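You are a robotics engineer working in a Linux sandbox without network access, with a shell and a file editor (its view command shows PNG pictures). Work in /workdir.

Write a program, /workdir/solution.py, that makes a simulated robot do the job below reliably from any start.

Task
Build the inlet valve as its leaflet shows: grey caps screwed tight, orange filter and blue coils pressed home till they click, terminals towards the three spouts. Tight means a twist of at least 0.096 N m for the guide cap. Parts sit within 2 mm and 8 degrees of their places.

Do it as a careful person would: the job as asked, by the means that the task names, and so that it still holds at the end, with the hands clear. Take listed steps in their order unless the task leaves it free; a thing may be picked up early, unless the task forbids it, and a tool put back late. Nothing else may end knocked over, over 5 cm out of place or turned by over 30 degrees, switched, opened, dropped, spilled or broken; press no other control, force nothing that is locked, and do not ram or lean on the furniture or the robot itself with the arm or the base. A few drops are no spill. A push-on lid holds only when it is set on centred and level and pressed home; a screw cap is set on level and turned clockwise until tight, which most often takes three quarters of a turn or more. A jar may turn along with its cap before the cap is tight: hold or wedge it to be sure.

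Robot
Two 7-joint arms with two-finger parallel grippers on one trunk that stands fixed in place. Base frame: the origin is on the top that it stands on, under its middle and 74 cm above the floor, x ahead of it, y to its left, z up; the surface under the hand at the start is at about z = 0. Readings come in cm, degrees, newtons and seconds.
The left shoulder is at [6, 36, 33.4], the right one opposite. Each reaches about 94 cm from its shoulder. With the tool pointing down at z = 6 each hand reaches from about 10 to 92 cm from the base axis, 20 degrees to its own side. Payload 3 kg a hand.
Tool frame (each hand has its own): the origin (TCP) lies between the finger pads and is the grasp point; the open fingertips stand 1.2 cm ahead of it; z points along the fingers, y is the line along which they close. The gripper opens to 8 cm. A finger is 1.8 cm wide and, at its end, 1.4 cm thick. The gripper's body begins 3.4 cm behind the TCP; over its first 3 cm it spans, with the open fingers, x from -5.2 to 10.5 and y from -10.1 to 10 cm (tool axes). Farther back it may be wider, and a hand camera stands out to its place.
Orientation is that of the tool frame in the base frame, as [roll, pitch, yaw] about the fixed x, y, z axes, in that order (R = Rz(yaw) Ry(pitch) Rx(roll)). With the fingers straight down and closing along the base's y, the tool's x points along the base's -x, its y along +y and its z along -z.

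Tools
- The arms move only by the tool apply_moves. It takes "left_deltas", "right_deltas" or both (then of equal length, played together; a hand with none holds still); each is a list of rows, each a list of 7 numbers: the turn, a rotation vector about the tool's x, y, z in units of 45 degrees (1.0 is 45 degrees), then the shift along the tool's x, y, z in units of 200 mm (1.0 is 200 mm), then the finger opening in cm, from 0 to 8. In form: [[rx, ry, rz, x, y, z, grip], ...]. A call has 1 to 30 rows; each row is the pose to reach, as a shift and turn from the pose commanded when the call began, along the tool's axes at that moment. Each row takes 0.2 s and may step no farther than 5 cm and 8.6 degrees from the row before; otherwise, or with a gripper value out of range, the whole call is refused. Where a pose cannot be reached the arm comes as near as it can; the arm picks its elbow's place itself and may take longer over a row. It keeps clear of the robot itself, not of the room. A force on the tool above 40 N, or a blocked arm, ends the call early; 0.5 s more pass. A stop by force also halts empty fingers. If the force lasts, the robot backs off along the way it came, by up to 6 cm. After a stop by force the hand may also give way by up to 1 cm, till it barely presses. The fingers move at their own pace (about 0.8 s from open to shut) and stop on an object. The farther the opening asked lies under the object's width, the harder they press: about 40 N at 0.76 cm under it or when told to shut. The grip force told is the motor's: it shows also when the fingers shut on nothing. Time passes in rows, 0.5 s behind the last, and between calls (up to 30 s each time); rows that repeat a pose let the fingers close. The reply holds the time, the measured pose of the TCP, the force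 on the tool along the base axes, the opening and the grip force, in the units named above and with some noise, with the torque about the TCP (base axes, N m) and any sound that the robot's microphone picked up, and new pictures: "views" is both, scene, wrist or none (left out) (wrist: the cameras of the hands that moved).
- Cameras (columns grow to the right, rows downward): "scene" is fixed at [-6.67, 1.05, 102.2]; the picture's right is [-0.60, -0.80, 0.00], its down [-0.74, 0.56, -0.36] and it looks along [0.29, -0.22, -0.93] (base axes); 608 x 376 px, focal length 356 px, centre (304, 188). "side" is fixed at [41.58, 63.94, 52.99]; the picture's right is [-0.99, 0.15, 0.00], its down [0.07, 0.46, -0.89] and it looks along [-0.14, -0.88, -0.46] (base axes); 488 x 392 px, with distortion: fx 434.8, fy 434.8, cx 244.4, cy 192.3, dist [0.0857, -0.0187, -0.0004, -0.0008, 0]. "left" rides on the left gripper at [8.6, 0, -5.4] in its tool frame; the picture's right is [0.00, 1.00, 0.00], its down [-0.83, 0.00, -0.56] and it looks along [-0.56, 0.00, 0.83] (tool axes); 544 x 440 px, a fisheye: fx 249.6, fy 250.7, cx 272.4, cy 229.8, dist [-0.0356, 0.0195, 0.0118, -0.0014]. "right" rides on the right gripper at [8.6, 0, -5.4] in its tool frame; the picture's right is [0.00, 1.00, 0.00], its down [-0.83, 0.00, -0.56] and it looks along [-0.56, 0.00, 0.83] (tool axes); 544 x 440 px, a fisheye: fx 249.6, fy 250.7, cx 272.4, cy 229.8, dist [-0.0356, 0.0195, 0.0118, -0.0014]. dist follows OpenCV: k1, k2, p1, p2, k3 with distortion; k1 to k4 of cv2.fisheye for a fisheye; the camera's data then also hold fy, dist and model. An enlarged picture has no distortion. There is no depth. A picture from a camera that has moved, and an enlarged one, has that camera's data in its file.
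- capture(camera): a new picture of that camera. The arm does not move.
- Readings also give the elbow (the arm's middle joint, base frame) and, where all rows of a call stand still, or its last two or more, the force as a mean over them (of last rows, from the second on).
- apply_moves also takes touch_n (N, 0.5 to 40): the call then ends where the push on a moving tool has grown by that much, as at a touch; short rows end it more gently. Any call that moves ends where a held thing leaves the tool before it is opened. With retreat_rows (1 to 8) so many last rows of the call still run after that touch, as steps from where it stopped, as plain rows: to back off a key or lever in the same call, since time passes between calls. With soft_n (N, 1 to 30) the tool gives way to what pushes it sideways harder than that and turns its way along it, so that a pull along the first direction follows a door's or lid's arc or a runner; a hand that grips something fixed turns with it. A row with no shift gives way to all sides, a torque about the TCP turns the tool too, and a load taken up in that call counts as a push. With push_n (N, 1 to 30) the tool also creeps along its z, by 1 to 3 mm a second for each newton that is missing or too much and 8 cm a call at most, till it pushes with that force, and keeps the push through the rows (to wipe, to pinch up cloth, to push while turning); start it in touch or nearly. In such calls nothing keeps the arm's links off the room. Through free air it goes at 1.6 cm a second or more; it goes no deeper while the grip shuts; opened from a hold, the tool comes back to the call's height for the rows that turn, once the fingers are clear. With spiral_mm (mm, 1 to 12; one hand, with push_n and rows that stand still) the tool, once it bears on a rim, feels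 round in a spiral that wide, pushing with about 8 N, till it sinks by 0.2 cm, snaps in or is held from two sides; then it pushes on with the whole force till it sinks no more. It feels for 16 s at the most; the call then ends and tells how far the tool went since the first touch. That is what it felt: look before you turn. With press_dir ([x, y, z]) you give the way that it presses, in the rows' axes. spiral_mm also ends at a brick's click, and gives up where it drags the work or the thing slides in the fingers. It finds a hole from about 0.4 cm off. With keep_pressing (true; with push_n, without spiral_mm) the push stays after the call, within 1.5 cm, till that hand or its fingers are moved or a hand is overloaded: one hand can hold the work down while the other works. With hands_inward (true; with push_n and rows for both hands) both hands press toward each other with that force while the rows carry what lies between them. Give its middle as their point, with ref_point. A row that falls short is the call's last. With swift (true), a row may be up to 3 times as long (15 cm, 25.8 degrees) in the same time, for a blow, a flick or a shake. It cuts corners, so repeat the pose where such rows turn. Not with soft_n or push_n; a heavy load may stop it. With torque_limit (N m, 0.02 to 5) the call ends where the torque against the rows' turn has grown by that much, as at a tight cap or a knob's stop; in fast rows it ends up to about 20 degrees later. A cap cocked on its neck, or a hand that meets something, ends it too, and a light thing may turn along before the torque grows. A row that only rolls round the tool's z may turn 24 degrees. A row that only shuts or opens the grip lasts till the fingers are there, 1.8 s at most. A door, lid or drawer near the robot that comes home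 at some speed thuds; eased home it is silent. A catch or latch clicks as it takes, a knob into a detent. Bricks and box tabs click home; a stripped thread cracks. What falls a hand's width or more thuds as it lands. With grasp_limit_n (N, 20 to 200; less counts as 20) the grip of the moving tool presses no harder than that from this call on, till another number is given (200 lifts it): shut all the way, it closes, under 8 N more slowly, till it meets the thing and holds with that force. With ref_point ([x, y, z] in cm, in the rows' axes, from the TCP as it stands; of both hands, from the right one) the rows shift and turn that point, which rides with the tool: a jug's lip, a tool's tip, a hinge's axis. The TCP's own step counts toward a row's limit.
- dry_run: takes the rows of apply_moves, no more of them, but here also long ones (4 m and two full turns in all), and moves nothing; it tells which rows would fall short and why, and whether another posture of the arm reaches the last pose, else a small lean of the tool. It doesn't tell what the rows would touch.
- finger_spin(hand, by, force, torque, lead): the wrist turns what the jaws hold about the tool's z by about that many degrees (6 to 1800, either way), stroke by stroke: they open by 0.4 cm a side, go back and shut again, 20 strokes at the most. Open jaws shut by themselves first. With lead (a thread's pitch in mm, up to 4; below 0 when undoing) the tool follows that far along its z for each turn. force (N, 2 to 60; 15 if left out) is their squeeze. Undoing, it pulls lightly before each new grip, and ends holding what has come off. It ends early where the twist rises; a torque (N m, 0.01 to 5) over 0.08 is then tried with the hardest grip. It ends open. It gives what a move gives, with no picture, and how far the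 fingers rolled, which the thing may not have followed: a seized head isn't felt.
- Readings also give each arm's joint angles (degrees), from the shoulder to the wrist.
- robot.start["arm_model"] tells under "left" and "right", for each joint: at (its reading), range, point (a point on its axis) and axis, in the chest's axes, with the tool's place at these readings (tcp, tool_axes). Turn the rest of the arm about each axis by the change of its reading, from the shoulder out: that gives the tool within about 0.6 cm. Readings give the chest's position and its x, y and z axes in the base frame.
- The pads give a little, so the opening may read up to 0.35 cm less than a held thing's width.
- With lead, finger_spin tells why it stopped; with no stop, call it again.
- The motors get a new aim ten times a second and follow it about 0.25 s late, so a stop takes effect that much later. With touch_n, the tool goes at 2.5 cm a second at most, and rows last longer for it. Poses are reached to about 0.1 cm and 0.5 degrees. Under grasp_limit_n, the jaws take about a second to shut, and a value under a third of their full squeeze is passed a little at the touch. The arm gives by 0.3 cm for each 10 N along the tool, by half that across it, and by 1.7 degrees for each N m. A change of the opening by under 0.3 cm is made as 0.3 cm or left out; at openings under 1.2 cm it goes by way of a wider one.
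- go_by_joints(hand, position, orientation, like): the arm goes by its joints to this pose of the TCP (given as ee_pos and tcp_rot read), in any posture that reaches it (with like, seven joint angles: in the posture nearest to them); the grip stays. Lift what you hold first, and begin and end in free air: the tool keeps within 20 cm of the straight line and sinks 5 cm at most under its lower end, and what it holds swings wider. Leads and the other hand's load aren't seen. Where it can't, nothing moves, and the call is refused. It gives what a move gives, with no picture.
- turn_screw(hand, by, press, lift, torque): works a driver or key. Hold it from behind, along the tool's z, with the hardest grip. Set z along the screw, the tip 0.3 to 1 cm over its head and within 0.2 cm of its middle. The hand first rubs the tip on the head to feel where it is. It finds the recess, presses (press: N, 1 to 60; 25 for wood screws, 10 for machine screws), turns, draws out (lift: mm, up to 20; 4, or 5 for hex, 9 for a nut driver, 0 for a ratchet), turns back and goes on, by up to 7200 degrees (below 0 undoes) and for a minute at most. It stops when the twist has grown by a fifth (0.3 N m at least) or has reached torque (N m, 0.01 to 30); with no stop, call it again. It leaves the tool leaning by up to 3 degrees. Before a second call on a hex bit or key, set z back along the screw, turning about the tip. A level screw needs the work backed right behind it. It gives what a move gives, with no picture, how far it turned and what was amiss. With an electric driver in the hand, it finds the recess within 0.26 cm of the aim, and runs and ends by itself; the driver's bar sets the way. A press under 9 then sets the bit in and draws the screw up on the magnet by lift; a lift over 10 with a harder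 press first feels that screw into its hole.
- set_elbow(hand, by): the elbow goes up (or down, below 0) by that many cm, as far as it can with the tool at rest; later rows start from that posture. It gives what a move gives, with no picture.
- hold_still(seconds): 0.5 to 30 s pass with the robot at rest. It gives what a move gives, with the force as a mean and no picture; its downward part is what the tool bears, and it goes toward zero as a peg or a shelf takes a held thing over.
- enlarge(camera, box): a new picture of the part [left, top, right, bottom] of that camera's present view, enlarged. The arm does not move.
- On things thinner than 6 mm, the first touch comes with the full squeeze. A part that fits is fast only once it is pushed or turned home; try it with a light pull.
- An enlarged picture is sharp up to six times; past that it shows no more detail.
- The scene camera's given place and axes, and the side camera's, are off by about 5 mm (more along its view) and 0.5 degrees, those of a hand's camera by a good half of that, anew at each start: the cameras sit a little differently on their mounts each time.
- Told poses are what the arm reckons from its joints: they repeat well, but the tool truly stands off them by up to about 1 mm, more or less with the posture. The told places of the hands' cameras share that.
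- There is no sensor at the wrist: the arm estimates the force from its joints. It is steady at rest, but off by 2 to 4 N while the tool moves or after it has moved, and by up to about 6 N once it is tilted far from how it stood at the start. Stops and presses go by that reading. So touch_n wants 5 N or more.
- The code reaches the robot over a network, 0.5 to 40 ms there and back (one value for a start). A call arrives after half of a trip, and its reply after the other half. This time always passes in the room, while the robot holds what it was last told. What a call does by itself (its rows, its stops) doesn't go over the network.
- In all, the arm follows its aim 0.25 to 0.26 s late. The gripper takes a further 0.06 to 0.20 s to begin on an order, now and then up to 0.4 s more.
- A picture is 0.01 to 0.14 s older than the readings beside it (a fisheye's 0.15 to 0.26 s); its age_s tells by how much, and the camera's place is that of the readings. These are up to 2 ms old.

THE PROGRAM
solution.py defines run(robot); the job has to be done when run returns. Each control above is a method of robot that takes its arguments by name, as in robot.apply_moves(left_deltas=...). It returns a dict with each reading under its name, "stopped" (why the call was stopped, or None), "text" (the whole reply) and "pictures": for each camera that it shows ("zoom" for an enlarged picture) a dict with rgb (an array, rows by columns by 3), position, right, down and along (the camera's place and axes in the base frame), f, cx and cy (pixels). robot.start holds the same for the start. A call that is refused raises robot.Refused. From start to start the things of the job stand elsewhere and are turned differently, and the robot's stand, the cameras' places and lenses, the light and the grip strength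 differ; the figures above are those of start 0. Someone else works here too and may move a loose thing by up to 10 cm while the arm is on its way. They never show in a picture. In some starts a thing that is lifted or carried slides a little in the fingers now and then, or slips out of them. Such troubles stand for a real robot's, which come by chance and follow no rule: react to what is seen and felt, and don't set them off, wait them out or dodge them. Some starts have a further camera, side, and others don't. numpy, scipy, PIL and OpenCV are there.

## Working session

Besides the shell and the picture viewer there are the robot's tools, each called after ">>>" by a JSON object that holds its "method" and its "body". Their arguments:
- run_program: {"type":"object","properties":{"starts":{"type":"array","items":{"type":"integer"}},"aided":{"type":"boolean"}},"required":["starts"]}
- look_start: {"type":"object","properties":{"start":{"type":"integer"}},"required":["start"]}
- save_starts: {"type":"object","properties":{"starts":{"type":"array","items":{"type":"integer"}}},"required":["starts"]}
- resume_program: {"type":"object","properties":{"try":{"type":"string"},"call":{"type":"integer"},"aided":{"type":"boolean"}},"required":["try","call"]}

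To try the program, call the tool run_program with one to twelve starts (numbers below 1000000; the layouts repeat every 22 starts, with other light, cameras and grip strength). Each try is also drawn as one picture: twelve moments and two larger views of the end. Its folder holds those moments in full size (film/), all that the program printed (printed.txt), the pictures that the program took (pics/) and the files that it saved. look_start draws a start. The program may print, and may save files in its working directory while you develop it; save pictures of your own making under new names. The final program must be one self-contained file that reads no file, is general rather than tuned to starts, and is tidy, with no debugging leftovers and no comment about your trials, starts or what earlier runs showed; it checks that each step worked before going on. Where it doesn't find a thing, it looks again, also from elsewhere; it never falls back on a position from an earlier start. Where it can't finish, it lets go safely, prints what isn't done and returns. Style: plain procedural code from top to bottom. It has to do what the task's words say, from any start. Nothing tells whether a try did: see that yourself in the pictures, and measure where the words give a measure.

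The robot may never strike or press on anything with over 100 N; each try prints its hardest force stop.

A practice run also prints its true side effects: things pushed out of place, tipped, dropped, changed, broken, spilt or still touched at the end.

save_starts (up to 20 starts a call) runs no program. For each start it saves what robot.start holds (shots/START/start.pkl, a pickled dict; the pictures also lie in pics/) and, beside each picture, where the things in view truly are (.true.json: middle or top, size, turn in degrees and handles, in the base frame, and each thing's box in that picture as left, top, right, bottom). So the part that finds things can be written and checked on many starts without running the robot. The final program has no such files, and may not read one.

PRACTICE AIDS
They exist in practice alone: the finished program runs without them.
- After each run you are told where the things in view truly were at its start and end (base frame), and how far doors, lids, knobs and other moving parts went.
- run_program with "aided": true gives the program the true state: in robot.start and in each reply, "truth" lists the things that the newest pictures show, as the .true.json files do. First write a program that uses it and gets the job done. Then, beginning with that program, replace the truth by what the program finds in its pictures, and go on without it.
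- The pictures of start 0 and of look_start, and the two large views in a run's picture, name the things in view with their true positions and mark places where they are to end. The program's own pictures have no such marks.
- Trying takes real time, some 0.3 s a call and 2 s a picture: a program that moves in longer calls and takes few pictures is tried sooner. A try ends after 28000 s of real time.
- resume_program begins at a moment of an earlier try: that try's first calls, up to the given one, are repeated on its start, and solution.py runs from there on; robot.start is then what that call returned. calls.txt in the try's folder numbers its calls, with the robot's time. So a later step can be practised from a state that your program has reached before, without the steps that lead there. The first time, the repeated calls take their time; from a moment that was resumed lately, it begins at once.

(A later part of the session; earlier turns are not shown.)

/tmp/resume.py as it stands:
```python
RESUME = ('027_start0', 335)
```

>>> {"method": "run_program", "body": {"starts": [0,1,2,3,5,6,7,9,10,13,16,17], "aided": true}}

```text
start 0: the program ran to its end; ended at 447 s after 299 calls; force stops 0; side effects: none; picture: runs/035_start0/film.png
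truly, at the start (base frame, cm): valve diaphragm middle [20.8, 10.5, 0.7], turned 129.0 degrees; valve plunger middle [20.3, 4.0, 1.9], turned 90.0 degrees; valve diaphragm middle [14.2, -17.5, 0.7], turned -150.0 degrees; valve plunger middle [24.5, 4.0, 1.9], turned 90.0 degrees; valve diaphragm middle [21.3, -3.0, 0.7], turned -49.0 degrees; valve plunger middle [28.7, 4.0, 1.9], turned 90.0 degrees; guide cap middle [36.0, -17.1, 1.3], turned 77.0 degrees; valve coil middle [38.2, -33.8, 1.4], turned -114.0 degrees; guide cap middle [29.8, -36.8, 1.3], turned -108.0 degrees; valve coil middle [12.3, -25.2, 1.4], turned -136.0 degrees; guide cap middle [36.9, -27.1, 1.3], turned 175.0 degrees; valve coil middle [27.6, -47.3, 1.4], turned -175.0 degrees; inlet filter middle [31.6, 13.0, 1.4], turned -97.0 degrees; valve leaflet middle [56.2, -19.1, 13.3], turned -85.0 degrees; blue plug middle [27.4, 16.8, 3.1], turned 90.0 degrees; brown plug middle [23.6, 16.8, 3.1], turned 90.0 degrees
truly, at the end (base frame, cm): valve diaphragm middle [20.8, 10.5, 0.7], turned 129.0 degrees; valve plunger middle [20.3, 4.0, 1.9], turned 90.0 degrees; valve diaphragm middle [26.0, -13.3, 3.8], turned -47.0 degrees; valve plunger middle [24.5, 4.0, 1.9], turned 90.0 degrees; valve diaphragm middle [26.0, -18.5, 3.8], turned 23.0 degrees; valve plunger middle [28.7, 4.0, 1.9], turned 90.0 degrees; guide cap middle [36.0, -17.1, 1.3], turned 77.0 degrees; valve coil middle [38.2, -33.8, 1.4], turned -114.0 degrees; guide cap middle [29.8, -36.8, 1.3], turned -108.0 degrees; valve coil middle [39.7, 6.2, 1.4], turned 44.0 degrees; guide cap middle [36.9, -27.1, 1.3], turned 175.0 degrees; valve coil middle [27.6, -47.3, 1.4], turned -175.0 degrees; inlet filter middle [31.6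, -18.5, 4.5], turned 90.0 degrees; blue plug middle [27.4, 16.8, 3.1], turned 90.0 degrees; brown plug middle [23.6, 16.8, 3.1], turned 90.0 degrees; green plug middle [19.8, 16.8, 3.1], turned 90.0 degrees
the left arm finds no way to the posture planned
the left arm finds no way to the posture planned
the left hand does not get to where it should
the left hand does not get to where it should
Not fitted: diaphragm, plunger, plunger, plunger, cap, cap, cap, coil, coil, coil

start 1: the program ran to its end; ended at 1342 s after 763 calls; force stops 3, the hardest at 40 N; side effects: none; picture: runs/035_start1/film.png
truly, at the start (base frame, cm): valve diaphragm middle [44.0, -41.8, 0.7], turned -115.0 degrees; valve plunger middle [25.3, -21.0, 1.9], turned 90.0 degrees; valve diaphragm middle [16.9, -17.3, 0.7], turned -147.0 degrees; valve plunger middle [29.5, -21.0, 1.9], turned 90.0 degrees; valve diaphragm middle [13.8, -55.1, 0.7], turned 12.0 degrees; valve plunger middle [33.7, -21.0, 1.9], turned 90.0 degrees; guide cap middle [24.4, -61.2, 1.3], turned 20.0 degrees; valve coil middle [19.2, -36.8, 1.4], turned 160.0 degrees; guide cap middle [49.7, -70.1, 1.3], turned -14.0 degrees; valve coil middle [18.2, -69.5, 1.4], turned 121.0 degrees; guide cap middle [44.5, -50.2, 1.3], turned -79.0 degrees; valve coil middle [37.0, -69.1, 1.4], turned 157.0 degrees; inlet filter middle [46.2, -16.5, 1.4], turned 130.0 degrees; valve leaflet middle [62.1, -34.7, 13.3], turned -93.0 degrees; blue plug middle [32.4, -8.2, 3.1], turned 90.0 degrees; brown plug middle [28.6, -8.2, 3.1], turned 90.0 degrees
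truly, at the end (base frame, cm): valve diaphragm middle [31.0, -43.5, 3.8], turned 160.0 degrees; valve plunger middle [31.0, -48.7, 5.2], turned 119.0 degrees; valve diaphragm middle [31.0, -38.3, 3.8], turned 91.0 degrees; valve plunger middle [31.0, -38.3, 5.2], turned 65.0 degrees; valve plunger middle [31.0, -43.5, 5.2], turned -90.0 degrees; guide cap middle [31.0, -43.5, 5.3], turned 47.0 degrees; valve coil middle [30.3, -43.5, 6.1], turned -89.0 degrees; guide cap middle [31.0, -48.7, 5.3], turned -81.0 degrees; valve coil middle [30.3, -48.7, 6.1], turned -90.0 degrees; guide cap middle [31.0, -38.3, 5.3], turned 107.0 degrees; valve coil middle [30.3, -38.3, 6.1], turned -90.0 degrees; inlet filter middle [36.6, -43.5, 4.5], turned 90.0 degrees
the cap does not go in
the right hand was stopped in row 1 (right hand): the force on the tool changed by as much
The valve is built.

start 2: the program ran to its end; ended at 1311 s after 722 calls; force stops 1, the hardest at 40 N; side effects: none; picture: runs/035_start2/film.png
truly, at the start (base frame, cm): valve diaphragm middle [42.5, -7.0, 0.7], turned -13.0 degrees; valve plunger middle [25.3, -1.0, 1.9], turned 90.0 degrees; valve diaphragm middle [46.6, 3.0, 0.7], turned 71.0 degrees; valve plunger middle [29.5, -1.0, 1.9], turned 90.0 degrees; valve diaphragm middle [20.2, -10.2, 0.7], turned 145.0 degrees; valve plunger middle [33.7, -1.0, 1.9], turned 90.0 degrees; guide cap middle [36.8, -47.5, 1.3], turned -3.0 degrees; valve coil middle [21.9, -35.0, 1.4], turned -127.0 degrees; guide cap middle [12.4, -49.4, 1.3], turned -149.0 degrees; valve coil middle [32.7, -41.0, 1.4], turned 22.0 degrees; guide cap middle [15.7, -18.4, 1.3], turned 118.0 degrees; valve coil middle [45.3, -32.9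, 1.4], turned 91.0 degrees; inlet filter middle [46.3, -16.4, 1.4], turned 97.0 degrees; valve leaflet middle [61.4, -25.5, 13.3], turned -92.0 degrees; blue plug middle [32.4, 11.8, 3.1], turned 90.0 degrees; brown plug middle [28.6, 11.8, 3.1], turned 90.0 degrees
truly, at the end (base frame, cm): valve diaphragm middle [31.0, -18.3, 3.8], turned -15.0 degrees; valve plunger middle [31.0, -28.7, 5.2], turned 89.0 degrees; valve diaphragm middle [31.0, -28.7, 3.8], turned -19.0 degrees; valve plunger middle [31.0, -18.3, 5.2], turned 90.0 degrees; valve diaphragm middle [31.0, -23.5, 3.8], turned -145.0 degrees; valve plunger middle [31.0, -23.5, 5.2], turned 0.0 degrees; guide cap middle [31.0, -18.3, 5.3], turned 18.0 degrees; valve coil middle [30.3, -28.7, 6.1], turned -90.0 degrees; guide cap middle [31.0, -28.7, 5.3], turned -32.0 degrees; valve coil middle [30.3, -18.3, 6.1], turned -89.0 degrees; guide cap middle [31.0, -23.5, 5.3], turned -8.0 degrees; valve coil middle [30.3, -23.5, 6.1], turned -90.0 degrees; inlet filter middle [36.6, -23.5, 4.5], turned 91.0 degrees
the right hand was stopped in row 2 (right hand): the force on the tool passed its limit a
a cap is no longer where it was
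The valve is built.

start 3: the program ran to its end; ended at 744 s after 435 calls; force stops 0; side effects: none; picture: runs/035_start3/film.png
truly, at the start (base frame, cm): valve diaphragm middle [15.9, -17.7, 0.7], turned -50.0 degrees; valve plunger middle [25.3, -11.0, 1.9], turned 90.0 degrees; valve diaphragm middle [41.3, -10.4, 0.7], turned -78.0 degrees; valve plunger middle [29.5, -11.0, 1.9], turned 90.0 degrees; valve diaphragm middle [18.7, -32.9, 0.7], turned -56.0 degrees; valve plunger middle [33.7, -11.0, 1.9], turned 90.0 degrees; guide cap middle [47.4, -61.8, 1.3], turned 16.0 degrees; valve coil middle [44.5, -38.7, 1.4], turned 76.0 degrees; guide cap middle [43.4, -27.9, 1.3], turned 124.0 degrees; valve coil middle [25.6, -57.2, 1.4], turned -63.0 degrees; guide cap middle [17.5, -42.9, 1.3], turned -83.0 degrees; valve coil middle [44.0, -52.3, 1.4], turned -7.0 degrees; inlet filter middle [41.3, -16.5, 1.4], turned 71.0 degrees; valve leaflet middle [61.1, -32.5, 13.3], turned -95.0 degrees; blue plug middle [32.4, 1.8, 3.1], turned 90.0 degrees; brown plug middle [28.6, 1.8, 3.1], turned 90.0 degrees
truly, at the end (base frame, cm): valve diaphragm middle [31.0, -38.7, 3.8], turned -61.0 degrees; valve plunger middle [24.1, -11.3, 1.5], turned 68.0 degrees; valve diaphragm middle [31.0, -33.5, 3.8], turned -109.0 degrees; valve plunger middle [31.0, -33.6, 5.2], turned 119.0 degrees; valve diaphragm middle [31.0, -28.3, 3.8], turned -58.0 degrees; valve plunger middle [31.0, -28.3, 5.2], turned 90.0 degrees; guide cap middle [47.4, -61.8, 1.3], turned 16.0 degrees; valve coil middle [43.1, -16.0, 1.4], turned 90.0 degrees; guide cap middle [16.8, -9.8, 2.4], turned -69.0 degrees; valve coil middle [25.6, -57.2, 1.4],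 turned -63.0 degrees; guide cap middle [17.5, -42.9, 1.3], turned -83.0 degrees; valve coil middle [43.0, -5.8, 1.4], turned 32.0 degrees; inlet filter middle [36.6, -33.5, 4.5], turned 89.0 degrees
the left arm was stopped (left hand): the held thing left the tool; the commanded pose is 
there is no way to take a plunger
there is no way to take a plunger
there is no way to take a plunger
there is no way to take a plunger
there is no way to take a plunger
there is no way to take a plunger
there is no way to take a plunger
there is no way to take a plunger
there is no way to take a plunger
there is no way to take a plunger
Not fitted: plunger, cap, cap, cap, coil, coil, coil

start 5: the program ran to its end; ended at 1638 s after 935 calls; force stops 0; side effects: none; picture: runs/035_start5/film.png
truly, at the start (base frame, cm): valve diaphragm middle [10.8, -19.8, 0.7], turned 148.0 degrees; valve plunger middle [25.3, -11.0, 1.9], turned 90.0 degrees; valve diaphragm middle [36.1, -17.5, 0.7], turned -95.0 degrees; valve plunger middle [29.5, -11.0, 1.9], turned 90.0 degrees; valve diaphragm middle [20.4, -20.7, 0.7], turned -141.0 degrees; valve plunger middle [33.7, -11.0, 1.9], turned 90.0 degrees; guide cap middle [28.3, -46.9, 1.3], turned -53.0 degrees; valve coil middle [18.0, -38.8, 1.4], turned 129.0 degrees; guide cap middle [45.7, -57.1, 1.3], turned 22.0 degrees; valve coil middle [20.8, -62.9, 1.4], turned -69.0 degrees; guide cap middle [30.4, -52.1, 1.3], turned 19.0 degrees; valve coil middle [56.5, -61.0, 1.4], turned 82.0 degrees; inlet filter middle [36.3, -52.4, 1.4], turned 92.0 degrees; valve leaflet middle [57.8, -29.6, 13.3], turned -84.0 degrees; blue plug middle [32.4, 1.8, 3.1], turned 90.0 degrees; brown plug middle [28.6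, 1.8, 3.1], turned 90.0 degrees
truly, at the end (base frame, cm): valve diaphragm middle [31.0, -38.7, 3.8], turned -105.0 degrees; valve plunger middle [31.0, -38.7, 5.2], turned 106.0 degrees; valve diaphragm middle [31.0, -33.5, 3.8], turned 171.0 degrees; valve plunger middle [31.0, -28.3, 5.2], turned -19.0 degrees; valve diaphragm middle [31.0, -28.3, 3.8], turned -139.0 degrees; valve plunger middle [31.0, -33.5, 5.2], turned 75.0 degrees; guide cap middle [31.0, -38.7, 5.3], turned 145.0 degrees; valve coil middle [30.3, -28.3, 6.1], turned -90.0 degrees; guide cap middle [31.0, -28.3, 5.3], turned -180.0 degrees; valve coil middle [30.3, -33.5, 6.1], turned -90.0 degrees; guide cap middle [31.0, -33.5, 5.3], turned 18.0 degrees; valve coil middle [56.5, -61.0, 1.4], turned 82.0 degrees; inlet filter middle [36.6, -33.5, 4.5], turned -90.0 degrees
the fingers did not close on the coil
the left hand does not get to where it should
the fingers did not close on the cap
a cap is no longer where it was
the left arm finds no way to the posture planned
the left arm finds no way to the posture planned
the left arm finds no way to the posture planned
the left arm finds no way to the posture planned
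the left arm finds no way to the posture planned
the left hand does not get to where it should
the right hand was stopped in row 8 (right hand): the force on the tool changed by as much
Not fitted: coil

start 6: the program ran to its end; ended at 1066 s after 471 calls; force stops 1, the hardest at 40 N; side effects: none; picture: runs/035_start6/film.png
truly, at the start (base frame, cm): valve diaphragm middle [22.5, -39.1, 0.7], turned 104.0 degrees; valve plunger middle [25.3, -16.0, 1.9], turned 90.0 degrees; valve diaphragm middle [41.6, -49.4, 0.7], turned -18.0 degrees; valve plunger middle [29.5, -16.0, 1.9], turned 90.0 degrees; valve diaphragm middle [12.7, -19.0, 0.7], turned -123.0 degrees; valve plunger middle [33.7, -16.0, 1.9], turned 90.0 degrees; guide cap middle [41.7, -55.1, 1.3], turned 5.0 degrees; valve coil middle [30.3, -53.5, 1.4], turned -101.0 degrees; guide cap middle [43.6, -30.9, 1.3], turned -154.0 degrees; valve coil middle [7.2, -62.7, 1.4], turned 115.0 degrees; guide cap middle [47.1, -41.9, 1.3], turned -158.0 degrees; valve coil middle [27.4, -67.1, 1.4], turned -177.0 degrees; inlet filter middle [41.1, -16.6, 1.4], turned -51.0 degrees; valve leaflet middle [62.5, -40.8, 13.3], turned -89.0 degrees; blue plug middle [32.4, -3.2, 3.1], turned 90.0 degrees; brown plug middle [28.6, -3.2, 3.1], turned 90.0 degrees
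truly, at the end (base frame, cm): valve diaphragm middle [22.5, -39.1, 0.7], turned 104.0 degrees; valve plunger middle [25.3, -16.0, 1.9], turned 90.0 degrees; valve diaphragm middle [31.0, -38.5, 3.8], turned -112.0 degrees; valve plunger middle [29.5, -16.0, 1.9], turned 90.0 degrees; valve diaphragm middle [43.0, -20.1, 0.7], turned 93.0 degrees; valve plunger middle [33.7, -16.0, 1.9], turned 90.0 degrees; guide cap middle [41.7, -55.1, 1.3], turned 5.0 degrees; valve coil middle [30.3, -53.5, 1.4], turned -101.0 degrees; guide cap middle [43.6, -30.9, 1.3], turned -154.0 degrees; valve coil middle [7.2, -62.7, 1.4], turned 115.0 degrees; guide cap middle [47.1, -41.9, 1.3], turned -158.0 degrees; valve coil middle [27.4, -67.1, 1.4], turned -177.0 degrees; inlet filter middle [36.6, -38.5, 4.5], turned -90.0 degrees
the right hand was stopped in row 6 (right hand): the held thing left the tool; the comman
the diaphragm does not go in
the diaphragm does not go in
the diaphragm does not go in
the diaphragm does not go in
the diaphragm does not go in
the diaphragm does not go in
the diaphragm does not go in
the diaphragm does not go in
the diaphragm does not go in
the diaphragm does not go in
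Not fitted: diaphragm, diaphragm, diaphragm, plunger, plunger, plunger, cap, cap, cap, coi

start 7: the program ran to its end; ended at 1722 s after 960 calls; force stops 17, the hardest at 58 N; side effects: none; picture: runs/035_start7/film.png
truly, at the start (base frame, cm): valve diaphragm middle [45.8, -38.7, 0.7], turned 65.0 degrees; valve plunger middle [25.3, -21.0, 1.9], turned 90.0 degrees; valve diaphragm middle [41.0, -26.0, 0.7], turned -144.0 degrees; valve plunger middle [29.5, -21.0, 1.9], turned 90.0 degrees; valve diaphragm middle [46.6, -28.4, 0.7], turned 2.0 degrees; valve plunger middle [33.7, -21.0, 1.9], turned 90.0 degrees; guide cap middle [44.4, -50.1, 1.3], turned 19.0 degrees; valve coil middle [23.6, -48.0, 1.4], turned 114.0 degrees; guide cap middle [16.3, -55.6, 1.3], turned -156.0 degrees; valve coil middle [25.2, -59.6, 1.4], turned -31.0 degrees; guide cap middle [34.2, -62.4, 1.3], turned 8.0 degrees; valve coil middle [17.1, -45.3, 1.4], turned -87.0 degrees; inlet filter middle [11.5, -21.1, 1.4], turned 40.0 degrees; blue plug middle [32.4, -8.2, 3.1], turned 90.0 degrees; brown plug middle [28.6, -8.2, 3.1], turned 90.0 degrees; valve leaflet middle [60.3, -42.2, 13.3], turned -87.0 degrees
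truly, at the end (base frame, cm): valve diaphragm middle [31.0, -38.3, 3.8], turned -57.0 degrees; valve plunger middle [31.1, -48.7, 5.2], turned 57.0 degrees; valve diaphragm middle [31.0, -43.5, 3.8], turned -145.0 degrees; valve plunger middle [31.1, -38.3, 5.2], turned -71.0 degrees; valve diaphragm middle [31.1, -48.7, 3.8], turned -45.0 degrees; valve plunger middle [31.0, -43.5, 5.2], turned -14.0 degrees; guide cap middle [31.0, -48.7, 5.3], turned -165.0 degrees; valve coil middle [30.3, -48.7, 6.1], turned -90.0 degrees; guide cap middle [31.0, -38.3, 5.3], turned 172.0 degrees; valve coil middle [30.3, -43.5, 6.1], turned -90.0 degrees; guide cap middle [31.0, -43.5, 5.3], turned 45.0 degrees; valve coil middle [30.3, -38.3, 6.1], turned -90.0 degrees; inlet filter middle [36.6, -43.5, 4.5], turned 90.0 degrees
the fingers did not close on the diaphragm
a diaphragm is no longer where it was
the right hand was stopped in row 1 (right hand): the held thing left the tool; the comman
the right arm was stopped (right hand): the held thing left the tool; the commanded pose i
the fingers did not close on the coil
The valve is built.

start 9: the program ran to its end; ended at 1371 s after 729 calls; force stops 0; side effects: none; picture: runs/035_start9/film.png
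truly, at the start (base frame, cm): valve diaphragm middle [21.3, -14.7, 0.7], turned -152.0 degrees; valve plunger middle [25.3, -1.0, 1.9], turned 90.0 degrees; valve diaphragm middle [44.2, -16.4, 0.7], turned -57.0 degrees; valve plunger middle [29.5, -1.0, 1.9], turned 90.0 degrees; valve diaphragm middle [40.2, -1.4, 0.7], turned 119.0 degrees; valve plunger middle [33.7, -1.0, 1.9], turned 90.0 degrees; guide cap middle [29.9, -9.0, 1.3], turned 59.0 degrees; valve coil middle [26.9, -54.0, 1.4], turned -121.0 degrees; guide cap middle [43.0, -40.6, 1.3], turned -89.0 degrees; valve coil middle [13.9, -21.9, 1.4], turned 175.0 degrees; guide cap middle [32.0, -42.6, 1.3], turned 34.0 degrees; valve coil middle [17.8, -35.1, 1.4], turned -95.0 degrees; inlet filter middle [18.0, -3.6, 1.4], turned -47.0 degrees; valve leaflet middle [60.7, -14.1, 13.3], turned -93.0 degrees; blue plug middle [32.4, 11.8, 3.1], turned 90.0 degrees; brown plug middle [28.6, 11.8, 3.1], turned 90.0 degrees
truly, at the end (base frame, cm): valve diaphragm middle [31.0, -28.7, 3.8], turned -157.0 degrees; valve plunger middle [31.0, -28.7, 5.2], turned -1.0 degrees; valve diaphragm middle [31.0, -18.3, 3.8], turned -62.0 degrees; valve plunger middle [31.0, -18.2, 5.2], turned 1.0 degrees; valve diaphragm middle [31.0, -23.5, 3.8], turned 122.0 degrees; valve plunger middle [31.0, -23.5, 5.2], turned 0.0 degrees; guide cap middle [31.0, -23.5, 5.3], turned -154.0 degrees; valve coil middle [30.3, -23.5, 6.1], turned -90.0 degrees; guide cap middle [31.0, -28.7, 5.3], turned -140.0 degrees; valve coil middle [30.3, -28.7, 6.1], turned -91.0 degrees; guide cap middle [31.0, -18.3, 5.3], turned 43.0 degrees; valve coil middle [30.3, -18.3, 6.1], turned -90.0 degrees; inlet filter middle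 [36.6, -23.5, 4.5], turned -90.0 degrees
the fingers did not close on the coil
the fingers did not close on the coil
the left hand does not get to where it should
The valve is built.

start 10: the program ran to its end; ended at 1385 s after 794 calls; force stops 0; side effects: none; picture: runs/035_start10/film.png
truly, at the start (base frame, cm): valve diaphragm middle [40.7, -20.8, 0.7], turned -103.0 degrees; valve plunger middle [25.3, -21.0, 1.9], turned 90.0 degrees; valve diaphragm middle [20.9, -44.2, 0.7], turned 174.0 degrees; valve plunger middle [29.5, -21.0, 1.9], turned 90.0 degrees; valve diaphragm middle [11.7, -47.7, 0.7], turned -55.0 degrees; valve plunger middle [33.7, -21.0, 1.9], turned 90.0 degrees; guide cap middle [9.3, -58.6, 1.3], turned 108.0 degrees; valve coil middle [23.0, -56.0, 1.4], turned -159.0 degrees; guide cap middle [44.8, -43.9, 1.3], turned -170.0 degrees; valve coil middle [31.4, -27.8, 1.4], turned -82.0 degrees; guide cap middle [41.8, -63.2, 1.3], turned 170.0 degrees; valve coil middle [26.3, -63.5, 1.4], turned -3.0 degrees; inlet filter middle [20.6, -27.1, 1.4], turned 100.0 degrees; blue plug middle [32.4, -8.2, 3.1], turned 90.0 degrees; brown plug middle [28.6, -8.2, 3.1], turned 90.0 degrees; green plug middle [24.8, -8.2, 3.1], turned 90.0 degrees
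truly, at the end (base frame, cm): valve diaphragm middle [31.0, -43.5, 3.8], turned 180.0 degrees; valve plunger middle [31.0, -48.7, 5.2], turned 74.0 degrees; valve diaphragm middle [31.0, -48.7, 3.8], turned 43.0 degrees; valve plunger middle [31.0, -38.3, 5.2], turned 26.0 degrees; valve plunger middle [31.0, -43.5, 5.2], turned -73.0 degrees; guide cap middle [31.0, -48.7, 5.3], turned -33.0 degrees; valve coil middle [30.3, -38.3, 6.1], turned -90.0 degrees; guide cap middle [31.0, -38.3, 5.3], turned 174.0 degrees; valve coil middle [30.3, -48.7, 6.1], turned -90.0 degrees; guide cap middle [31.0, -43.5, 5.3], turned -133.0 degrees; valve coil middle [30.3, -43.5, 6.1], turned -90.0 degrees; inlet filter middle [36.6, -43.5, 4.5], turned 90.0 degrees
the fingers did not close on the diaphragm
a diaphragm is no longer where it was
The valve is built.

start 13: the program ran to its end; ended at 1647 s after 827 calls; force stops 0; side effects: none; picture: runs/035_start13/film.png
truly, at the start (base frame, cm): valve diaphragm middle [22.0, -32.1, 0.7], turned -48.0 degrees; valve plunger middle [25.3, -1.0, 1.9], turned 90.0 degrees; valve diaphragm middle [15.5, -16.0, 0.7], turned -54.0 degrees; valve plunger middle [29.5, -1.0, 1.9], turned 90.0 degrees; valve diaphragm middle [28.4, 6.9, 0.7], turned -179.0 degrees; valve plunger middle [33.7, -1.0, 1.9], turned 90.0 degrees; guide cap middle [8.5, -24.2, 1.3], turned -102.0 degrees; valve coil middle [18.2, -51.3, 1.4], turned -11.0 degrees; guide cap middle [17.4, -41.6, 1.3], turned 77.0 degrees; valve coil middle [45.6, -35.9, 1.4], turned -170.0 degrees; guide cap middle [39.8, -47.2, 1.3], turned 45.0 degrees; valve coil middle [25.3, -40.0, 1.4], turned 108.0 degrees; inlet filter middle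 [20.9, -23.9, 1.4], turned -141.0 degrees; valve leaflet middle [61.0, -27.7, 13.3], turned -90.0 degrees; blue plug middle [32.4, 11.8, 3.1], turned 90.0 degrees; brown plug middle [28.6, 11.8, 3.1], turned 90.0 degrees
truly, at the end (base frame, cm): valve diaphragm middle [31.0, -18.3, 3.8], turned 31.0 degrees; valve plunger middle [31.0, -28.7, 5.2], turned 90.0 degrees; valve diaphragm middle [31.0, -23.5, 3.8], turned 19.0 degrees; valve plunger middle [31.0, -18.3, 5.2], turned 115.0 degrees; valve diaphragm middle [31.0, -28.7, 3.8], turned -82.0 degrees; valve plunger middle [31.0, -23.5, 5.2], turned 0.0 degrees; guide cap middle [31.0, -28.7, 5.3], turned -137.0 degrees; valve coil middle [30.3, -23.5, 6.1], turned -90.0 degrees; guide cap middle [31.0, -23.5, 5.3], turned -158.0 degrees; valve coil middle [30.3, -28.7, 6.1], turned -90.0 degrees; guide cap middle [31.0, -18.3, 5.3], turned -141.0 degrees; valve coil middle [30.3, -18.3, 6.1], turned -90.0 degrees; inlet filter middle [36.6, -23.5, 4.5], turned -90.0 degrees
the right hand was stopped in row 4 (right hand): the force on the tool changed by as much
the right hand was stopped in row 5 (right hand): the arm was blocked; the commanded pose 
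the left hand does not get to where it should
the left hand does not get to where it should
the left arm finds no way to the posture planned
go_by_joints was refused: it found no way there; nothing moved
the left arm finds no way to the posture planned
the left hand does not get to where it should
The valve is built.

start 16: the program ran to its end; ended at 1376 s after 729 calls; force stops 1, the hardest at 40 N; side effects: none; picture: runs/035_start16/film.png
truly, at the start (base frame, cm): valve diaphragm middle [31.6, -26.8, 0.7], turned -140.0 degrees; valve plunger middle [25.3, -21.0, 1.9], turned 90.0 degrees; valve diaphragm middle [43.0, -42.8, 0.7], turned -175.0 degrees; valve plunger middle [29.5, -21.0, 1.9], turned 90.0 degrees; valve diaphragm middle [39.4, -29.3, 0.7], turned 29.0 degrees; valve plunger middle [33.7, -21.0, 1.9], turned 90.0 degrees; guide cap middle [43.7, -69.0, 1.3], turned -136.0 degrees; valve coil middle [31.0, -66.9, 1.4], turned 21.0 degrees; guide cap middle [44.6, -49.9, 1.3], turned -28.0 degrees; valve coil middle [15.7, -51.7, 1.4], turned -133.0 degrees; guide cap middle [18.5, -37.8, 1.3], turned 62.0 degrees; valve coil middle [35.3, -59.7, 1.4], turned -146.0 degrees; inlet filter middle [44.1, -21.8, 1.4], turned -124.0 degrees; valve leaflet middle [60.0, -37.8, 13.3], turned -94.0 degrees; blue plug middle [32.4, -8.2, 3.1], turned 90.0 degrees; brown plug middle [28.6, -8.2, 3.1], turned 90.0 degrees
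truly, at the end (base frame, cm): valve diaphragm middle [31.0, -48.7, 3.8], turned -114.0 degrees; valve plunger middle [31.0, -48.7, 5.2], turned -163.0 degrees; valve diaphragm middle [31.0, -43.5, 3.8], turned 66.0 degrees; valve plunger middle [31.1, -38.3, 5.2], turned -27.0 degrees; valve diaphragm middle [31.1, -38.3, 3.8], turned -65.0 degrees; valve plunger middle [31.0, -43.5, 5.2], turned -12.0 degrees; guide cap middle [31.0, -38.3, 5.3], turned 82.0 degrees; valve coil middle [30.3, -38.3, 6.1], turned -90.0 degrees; guide cap middle [31.0, -48.7, 5.3], turned 169.0 degrees; valve coil middle [30.3, -48.7, 6.1], turned -90.0 degrees; guide cap middle [31.0, -43.5, 5.3], turned 106.0 degrees; valve coil middle [30.3, -43.5, 6.1], turned -90.0 degrees; inlet filter middle [36.6, -43.5, 4.5], turned -89.0 degrees
the fingers did not close on the diaphragm
a diaphragm is no longer where it was
a cap is no longer where it was
The valve is built.

start 17: the program ran to its end; ended at 1328 s after 737 calls; force stops 1, the hardest at 40 N; side effects: none; picture: runs/035_start17/film.png
truly, at the start (base frame, cm): valve diaphragm middle [39.2, -12.9, 0.7], turned 43.0 degrees; valve plunger middle [20.3, 4.0, 1.9], turned 90.0 degrees; valve diaphragm middle [33.8, 9.5, 0.7], turned -94.0 degrees; valve plunger middle [24.5, 4.0, 1.9], turned 90.0 degrees; valve diaphragm middle [17.9, -33.9, 0.7], turned -82.0 degrees; valve plunger middle [28.7, 4.0, 1.9], turned 90.0 degrees; guide cap middle [18.4, -10.1, 1.3], turned -47.0 degrees; valve coil middle [24.3, -37.5, 1.4], turned -46.0 degrees; guide cap middle [36.8, -45.7, 1.3], turned 104.0 degrees; valve coil middle [46.5, -42.4, 1.4], turned -134.0 degrees; guide cap middle [32.5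, -37.6, 1.3], turned -60.0 degrees; valve coil middle [5.6, -15.2, 1.4], turned 171.0 degrees; inlet filter middle [25.4, -1.3, 1.4], turned -110.0 degrees; valve leaflet middle [55.2, -14.2, 13.3], turned -88.0 degrees; blue plug middle [27.4, 16.8, 3.1], turned 90.0 degrees
truly, at the end (base frame, cm): valve diaphragm middle [26.0, -13.3, 3.8], turned 57.0 degrees; valve plunger middle [26.0, -23.7, 5.2], turned 0.0 degrees; valve diaphragm middle [26.0, -23.7, 3.8], turned -172.0 degrees; valve plunger middle [26.0, -13.3, 5.2], turned 27.0 degrees; valve diaphragm middle [26.0, -18.5, 3.8], turned 60.0 degrees; valve plunger middle [26.0, -18.4, 5.2], turned 1.0 degrees; guide cap middle [26.0, -23.7, 5.3], turned -40.0 degrees; valve coil middle [25.3, -18.5, 6.1], turned -90.0 degrees; guide cap middle [26.0, -18.5, 5.3], turned 83.0 degrees; valve coil middle [25.3, -13.3, 6.1], turned -90.0 degrees; guide cap middle [26.0, -13.3, 5.3], turned -104.0 degrees; valve coil middle [25.3, -23.7, 6.1], turned -90.0 degrees; inlet filter middle [31.6, -18.5, 4.5], turned -91.0 degrees
The valve is built.
```

```bash
cd /workdir && cat ev.sh lg.sh rs.sh && cat dev/harness.py && ./ev.sh 035 0 220 | tail -60
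```

```text
#!/bin/sh
# ev.sh run start : events only
grep -E "^(TAKE|PUT|INSERT|!!|BUILDER|END| LEFT| fit\[[0-9]+\] (look|seen|sits|chec))|REFUSED|Traceback|Error" /workdir/runs/$1_start$2/log.txt | sed -E 's/ +/ /g; s/\[ /[/g; s/ \]/]/g' | cut -c1-${3:-200}
#!/bin/sh
# lg.sh run start from to : log lines between call numbers, without the survey's searches
awk -v a=$3 -v b=$4 '{ if (match($0, /^  #[0-9]+/)) n = substr($0, 4, RLENGTH - 3) + 0; if (n >= a && n <= b && $0 !~ /^ search find/) print }' /workdir/runs/$1_start$2/log.txt | sed -E 's/ +/ /g; s/\[ /[/g; s/ \]/]/g' | cut -c1-${5:-230}
#!/bin/sh
# rs.sh folder call : solution.py that resumes with the saved state
echo "RESUME = ('$1', $2)" > /tmp/resume.py; /workdir/mk.sh /workdir/dev/harness.py /tmp/resume.py


# ================================================================ dev harness
import pickle, time, re, traceback, builtins
np.set_printoptions(precision=2, suppress=True, linewidth=200)
_log = open('log.txt', 'w'); _views = []; _calls = [0]; _t0 = time.time()
_KIND = {'valve diaphragm': 'diaphragm', 'valve plunger': 'plunger', 'guide cap': 'cap', 'valve coil': 'coil', 'inlet filter': 'filter'}
def L(*a): builtins.print(*a, file=_log, flush=True)
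def print(*a): L('!!', *a); builtins.print(str(a[0])[:90])
def _truth(kind, at):
    c = [t for t in now.get('truth') or [] if _KIND.get(t['name']) == kind]
    if not c: return ''
    t = min(c, key=lambda t: norm(np.array(t['centre']) - at)); return f"TRUE {t['centre']} tilt {t['tilt']} yaw {t['yaw']}"
_command = command
def command(name, **k):
    _calls[0] += 1
    try: r = _command(name, **k)
    except Trouble as e: L(f'  #{_calls[0]} REFUSED', str(e)[:250], np.round(k.get('like', []))); raise
    h = k.get('hand') or k.get('camera') or next((h for h in HANDS if h + '_deltas' in k), None)
    if name in ('apply_moves', 'go_by_joints', 'finger_spin'):
        o = {a: b for a, b in k.items() if not a.endswith('deltas') and a not in ('hand', 'position', 'orientation', 'like')}
        extra = [l.split('; the commanded')[0].replace('the force on the tool changed by as much as was asked', 'TOUCH') for l in r['text'].split('\n') if l.strip() and not re.match(r'(left_|right_|time|chest|stops so far|about the tool|Picture|picture|left joints|right joints)', l)]
        d = f"dq {np.abs(joints_of(h) - k['like']).max():.0f}" if 'like' in k else f"n{len(k[h + '_deltas'])}" if name == 'apply_moves' else ''
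        L(f"  #{_calls[0]} {r['time_s']:.0f}s {name[:2]} {h[0]} {d} {o or ''} {tool(h)[:3, 3]} q{joints_of(h).round().astype(int)} F{r[h + '_force']} op {r[h + '_opening']} {r[h + '_gripper_force']}", *[e[:330] for e in extra])
    return r
_view_of = view_of
def view_of(p, hand):
    v = _view_of(p, hand); v['n'] = _calls[0]; return v
def _slim(v): return {k: x for k, x in v.items() if k in ('position','right','down','along','f','fy','cx','cy','dist','model','hand','told','tool','opening','n')}
_fit = fit
def fit(views, thing, leeways, **k):
    import sys; who = sys._getframe(2).f_code.co_name; p0 = thing['pose'].copy(); m0 = middle(thing)
    if who == 'best_fit': return _fit(views, thing, leeways, **k)
    rec = dict(who=who, views=[_slim(v) for v in views], kind=thing['kind'], start=p0, things=[dict(t) for t in things if t is not thing], mount=dict(mount), tint=dict(bench_tint), truth=now.get('truth'), leeways=leeways, k=k)
    s = _fit(views, thing, leeways, **k); rec.update(end=thing['pose'].copy(), share=s); _views.append(rec)
    A = k.get('axes', np.eye(3))
    L(f" fit[{len(_views) - 1}] {who} {thing['kind']} share {s:.2f} at {middle(thing)} tilt {tilt_of(thing):.1f} moved {(middle(thing) - m0) @ A} {spin_of(thing['pose'] @ inv(p0)) @ A}", _truth(thing['kind'], middle(thing)) if who != 'find' else '')
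    return s
_best_fit = best_fit
def best_fit(view, thing, shifts, leeways, **k):
    import sys; who = sys._getframe(1).f_code.co_name; p0 = thing['pose'].copy(); m0 = middle(thing)
    rec = dict(who=who, views=[_slim(view)], kind=thing['kind'], start=p0, things=[dict(t) for t in things if t is not thing], mount=dict(mount), tint=dict(bench_tint), truth=now.get('truth'), leeways=leeways, k=k, shifts=shifts)
    s, p = _best_fit(view, thing, shifts, leeways, **k); rec.update(end=p, share=s); _views.append(rec)
    A = k.get('axes', np.eye(3)); t = dict(thing, pose=p)
    L(f" fit[{len(_views) - 1}] {who} {thing['kind']} share {s:.2f} at {middle(t)} tilt {tilt_of(t):.1f} moved {(middle(t) - m0) @ A} {spin_of(p @ inv(p0)) @ A}", _truth(thing['kind'], middle(t)))
    return s, p
_search = search
def search(view, kind, place, radius, floor=0.0):
    import sys; who = sys._getframe(2).f_code.co_name
    s, f = _search(view, kind, place, radius, floor)
    if who == 'look_at': L(f" search {who[:7]} {kind} {s:.2f} {carry(f, MIDDLES[kind])} off {norm((carry(f, MIDDLES[kind]) - place)[:2]):.2f} tilt {angle_between(f[:3, 2], Z):.0f}")
    return s, f
_take = take
def take(p):
    L(f"TAKE {p['kind']} {p['hand']} at {middle(p['part'])} hold {p['hold']} {p['manner'][1]} {p['manner'][3:]} lean {np.degrees(np.arcsin(-p['goal'][2, 0])):.0f} fits {p['fits']} cost {p['cost']:.1f} open {p['opening']:.1f} way {len(p['way'])} h{p['way'][-2][2, 3]:.0f} #{_calls[0]} real {time.time() - _t0:.0f}"); _take(p)
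_plan_put_down = plan_put_down
def plan_put_down():
    a = _plan_put_down()
    if a: L(f"PUT {held['kind']} at {np.array(a['spot'])} lean {np.degrees(np.arcsin(-a['goal'][2, 0])):.0f} tilt {angle_between((a['goal'] @ held['inside'])[:3, 2], Z):.0f} cost {a['cost']:.1f} goal z {a['goal'][2, 3]:.2f} #{_calls[0]}")
    return a
_insert = insert
def insert(place): L('INSERT', place, f'#{_calls[0]}'); _insert(place)
_press_home = press_home
def press_home(hand, goal, *a):
    L(' goal', goal[:3, 3]); r = _press_home(hand, goal, *a); L(' LEFT', held['kind'], tool(hand)[:3, 3] - goal[:3, 3], r); return r
_choose_builder = choose_builder
def choose_builder():
    _choose_builder(); L('BUILDER', usable, {h: (mount[h][:3, 3], spin_of(mount[h])) for h in HANDS}, bench['side wall'], bench['far wall'], len(things), f'real {time.time() - _t0:.0f}')
    pickle.dump((things, dict({k: v for k, v in bench.items() if k not in ('views', 'distance')}, real=1, usable=usable, views=[_slim(v) for v in bench['views']], mount=mount, tint=bench_tint)), open('stock.pkl', 'wb'))
_states = {}
_STATE = ('things', 'bench', 'mount', 'bench_tint', 'asked', 'held', 'usable', 'refused', 'fitting_costs', 'unfinished')
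_next_step = next_step
def next_step(place):
    st = {k: globals()[k] for k in _STATE}; st['bench'] = {k: v for k, v in bench.items() if k not in ('views', 'distance')}
    _states[_calls[0]] = pickle.dumps(st); L(f'STEP #{_calls[0]}'); _next_step(place)
import resource
_cpu = {}
def _timed(name):
    f = globals()[name]
    def g(*a, **k):
        t = time.process_time()
        try: return f(*a, **k)
        finally: _cpu[name] = _cpu.get(name, 0) + time.process_time() - t
    globals()[name] = g
for _n in ('take_stock', 'plan_put_down', 'plan_fetch', 'plan_direct', 'plan_fitting', 'route', 'fit', 'search', 'draw_map', 'command'): _timed(_n)
RESUME = None
_run = run
def _resume(r):
    global robot
    robot = r; folder, call = RESUME
    states, lens = pickle.load(open(f'/workdir/runs/{folder}/states.pkl', 'rb'))
    for k, v in pickle.loads(states[call]).items(): globals()[k].extend(v) if isinstance(v, list) else globals()[k].update(v)
    lenses.update(lens); now.update(r.start, settled=False); _calls[0] = call; bench['views'] = []; draw_map([])
    finish()
def run(r):
    try: _resume(r) if RESUME else _run(r)
    except Exception: L(traceback.format_exc()); builtins.print(traceback.format_exc()[-300:])
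    pickle.dump((_states, lenses), open('states.pkl', 'wb')); pickle.dump(_views, open('fits.pkl', 'wb')); L(f"END {now['time_s']:.0f}s real {time.time() - _t0:.0f} cpu {time.process_time():.0f} rss {resource.getrusage(0).ru_maxrss >> 10}", {k: round(v) for k, v in _cpu.items()})
INSERT ('diaphragm', 0.0, 0.0) #171
 fit[28] seen_shift valve share 0.76 at [27.51 -18.52 2.15] tilt 0.1 moved [-0.03 0.01 -0.02] [-0.01 -0.01 0.04] 
 fit[29] look_at_held diaphragm share 0.72 at [26.1 -18.53 5.44] tilt 1.0 moved [0.01 0.02 0.02] [0.04 -1.02 0.11] TRUE [26.1, -18.6, 5.3] tilt 0 yaw 21.0
 LEFT diaphragm [0.09 0.07 0.15] True
 fit[30] check_fitted diaphragm share 0.90 at [26.16 -18.54 3.74] tilt 2.9 moved [0.07 -0.02 -0.04] [-2.65 -1.02 0.03] TRUE [26.0, -18.5, 3.8] tilt 0 yaw 23.0
TAKE diaphragm left at [20.88 10.47 0.65] hold 0 0 ((0, 0), (0, 0)) lean -0 fits True cost 4.7 open 2.8 way 2 h14 #186 real 1018
 #189 REFUSED go_by_joints was refused: it found no way there; nothing moved [-59. 61. 99. 168. -75. 64. 18.]
 #191 REFUSED go_by_joints was refused: it found no way there; nothing moved [-59. 61. 99. 168. -75. 64. 18.]
 #193 REFUSED go_by_joints was refused: it found no way there; nothing moved [-59. 61. 99. 168. -75. 64. 18.]
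 #195 REFUSED go_by_joints was refused: it found no way there; nothing moved [-59. 61. 99. 168. -75. 64. 18.]
 #196 REFUSED go_by_joints was refused: it found no way there; nothing moved [-66. 47. 108. 170. -64. 51. 11.]
 #198 REFUSED go_by_joints was refused: it found no way there; nothing moved [-59. 61. 99. 168. -75. 64. 18.]
 #200 REFUSED go_by_joints was refused: it found no way there; nothing moved [-67. 50. 108. 166. -63. 66. 23.]
 #202 REFUSED go_by_joints was refused: it found no way there; nothing moved [-67. 50. 108. 166. -63. 66. 23.]
 #204 REFUSED go_by_joints was refused: it found no way there; nothing moved [-59. 61. 99. 168. -75. 64. 18.]
 #207 REFUSED go_by_joints was refused: it found no way there; nothing moved [-59. 61. 99. 168. -75. 64. 18.]
 #208 REFUSED go_by_joints was refused: it found no way there; nothing moved [-62. 64. 107. 167. -67. 68. 16.]
 #210 REFUSED go_by_joints was refused: it found no way there; nothing moved [-59. 61. 99. 168. -75. 64. 18.]
!! the left arm finds no way to the posture planned
TAKE diaphragm left at [14.29 -17.57 0.65] hold 0 0 ((0, 0), (0, 0)) lean -0 fits True cost 5.6 open 2.8 way 3 h14 #212 real 1052
 fit[31] look_at diaphragm share 0.93 at [14.31 -17.55 0.65] tilt 0.0 moved [0.02 0.02 -0.] [-0.01 -0.01 0.02] TRUE [14.2, -17.5, 0.7] tilt 0 yaw -150.0
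 fit[32] look_at_held diaphragm share 0.77 at [18.06 -9.49 12.75] tilt 1.2 moved [0.07 -0. -0.14] [0.04 1.23 -0.05] TRUE [17.9, -9.5, 12.6] tilt 1 yaw -155.0
INSERT ('diaphragm', 0.0, 5.2) #227
 fit[33] seen_shift valve share 0.72 at [27.51 -18.54 2.17] tilt 0.1 moved [-0.02 -0.02 -0.] [-0.01 -0.01 0.03] 
 fit[34] look_at_held diaphragm share 0.73 at [26.14 -13.47 5.56] tilt 0.1 moved [-0.05 0.02 -0.11] [0.12 0.38 0.03] TRUE [26.1, -13.4, 5.4] tilt 1 yaw -50.0
 LEFT diaphragm [0.01 0.03 -0.03] True
 fit[35] check_fitted diaphragm share 0.91 at [26.12 -13.28 3.87] tilt 3.2 moved [0.02 0.06 0.07] [-3.12 0.24 0.34] TRUE [26.0, -13.3, 3.8] tilt 0 yaw -47.0
TAKE diaphragm left at [20.88 10.47 0.65] hold 0 0 ((0, 0), (0, 0)) lean -0 fits True cost 5.1 open 2.8 way 2 h14 #243 real 1136
 #246 REFUSED go_by_joints was refused: it found no way there; nothing moved [121. -61. -81. 168. -75. 64. 18.]
 #248 REFUSED go_by_joints was refused: it found no way there; nothing moved [121. -61. -81. 168. -75. 64. 18.]
 #250 REFUSED go_by_joints was refused: it found no way there; nothing moved [121. -61. -81. 168. -75. 64. 18.]
 #252 REFUSED go_by_joints was refused: it found no way there; nothing moved [121. -61. -81. 168. -75. 64. 18.]
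 #253 REFUSED go_by_joints was refused: it found no way there; nothing moved [117. -51. -76. 169. -67. 54. 14.]
 #255 REFUSED go_by_joints was refused: it found no way there; nothing moved [121. -61. -81. 168. -75. 64. 18.]
 #258 REFUSED go_by_joints was refused: it found no way there; nothing moved [121. -61. -81. 168. -75. 64. 18.]
 #260 REFUSED go_by_joints was refused: it found no way there; nothing moved [121. -61. -81. 168. -75. 64. 18.]
 #262 REFUSED go_by_joints was refused: it found no way there; nothing moved [121. -61. -81. 168. -75. 64. 18.]
 #263 REFUSED go_by_joints was refused: it found no way there; nothing moved [115. -48. -73. 169. -65. 52. 12.]
 #265 REFUSED go_by_joints was refused: it found no way there; nothing moved [121. -61. -81. 168. -75. 64. 18.]
!! the left arm finds no way to the posture planned
TAKE diaphragm left at [20.88 10.47 0.65] hold 0 0 ((0, 0), (0, 0)) lean -0 fits True cost 8.6 open 2.8 way 2 h9 #267 real 1155
 #270 REFUSED go_by_joints was refused: it found no way there; nothing moved [127. -71. -96. 166. -91. 70. 23.]
 #272 REFUSED go_by_joints was refused: it found no way there; nothing moved [127. -71. -96. 166. -91. 70. 23.]
 #273 REFUSED go_by_joints was refused: it found no way there; nothing moved [116. -73. -92. 165. -105. 55. 39.]
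 #274 REFUSED go_by_joints was refused: it found no way there; nothing moved [110. -74. -89. 164. -112. 48. 48.]
 #277 REFUSED go_by_joints was refused: it found no way there; nothing moved [127. -71. -96. 166. -91. 70. 23.]
 #279 REFUSED go_by_joints was refused: it found no way there; nothing moved [127. -71. -96. 166. -91. 70. 23.]
 #280 REFUSED go_by_joints was refused: it found no way there; nothing moved [119. -65. -78. 166. -94. 76. 22.]
 #281 REFUSED go_by_joints was refused: it found no way there; nothing moved [114. -62. -69. 166. -95. 79. 21.]
 #284 REFUSED go_by_joints was refused: it found no way there; nothing moved [127. -71. -96. 166. -91. 70. 23.]
 #285 REFUSED go_by_joints was refused: it found no way there; nothing moved [109. -81. -82. 165. -85. 62. 9.]
 #287 REFUSED go_by_joints was refused: it found no way there; nothing moved [109. -81. -82. 165. -85. 62. 9.]
 #291 REFUSED go_by_joints was refused: it found no way there; nothing moved [127. -71. -96. 166. -91. 70. 23.]
 #293 REFUSED go_by_joints was refused: it found no way there; nothing moved [127. -71. -96. 166. -91. 70. 23.]
 #294 REFUSED go_by_joints was refused: it found no way there; nothing moved [127. -59. -92. 162. -96. 66. 15.]
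 #296 REFUSED go_by_joints was refused: it found no way there; nothing moved [127. -71. -96. 166. -91. 70. 23.]
!! the left hand does not get to where it should
!! the left hand does not get to where it should
!! Not fitted: diaphragm, plunger, plunger, plunger, cap, cap, cap, coil, coil, coil
END 447s real 1232 cpu 145 rss 213 {'command': 2, 'draw_map': 3, 'route': 14, 'search': 55, 'fit': 16, 'take_stock': 63, 'plan_fetch': 37, 'plan_direct': 12, 'plan_fitting': 2, 'plan_put_down': 3}
```

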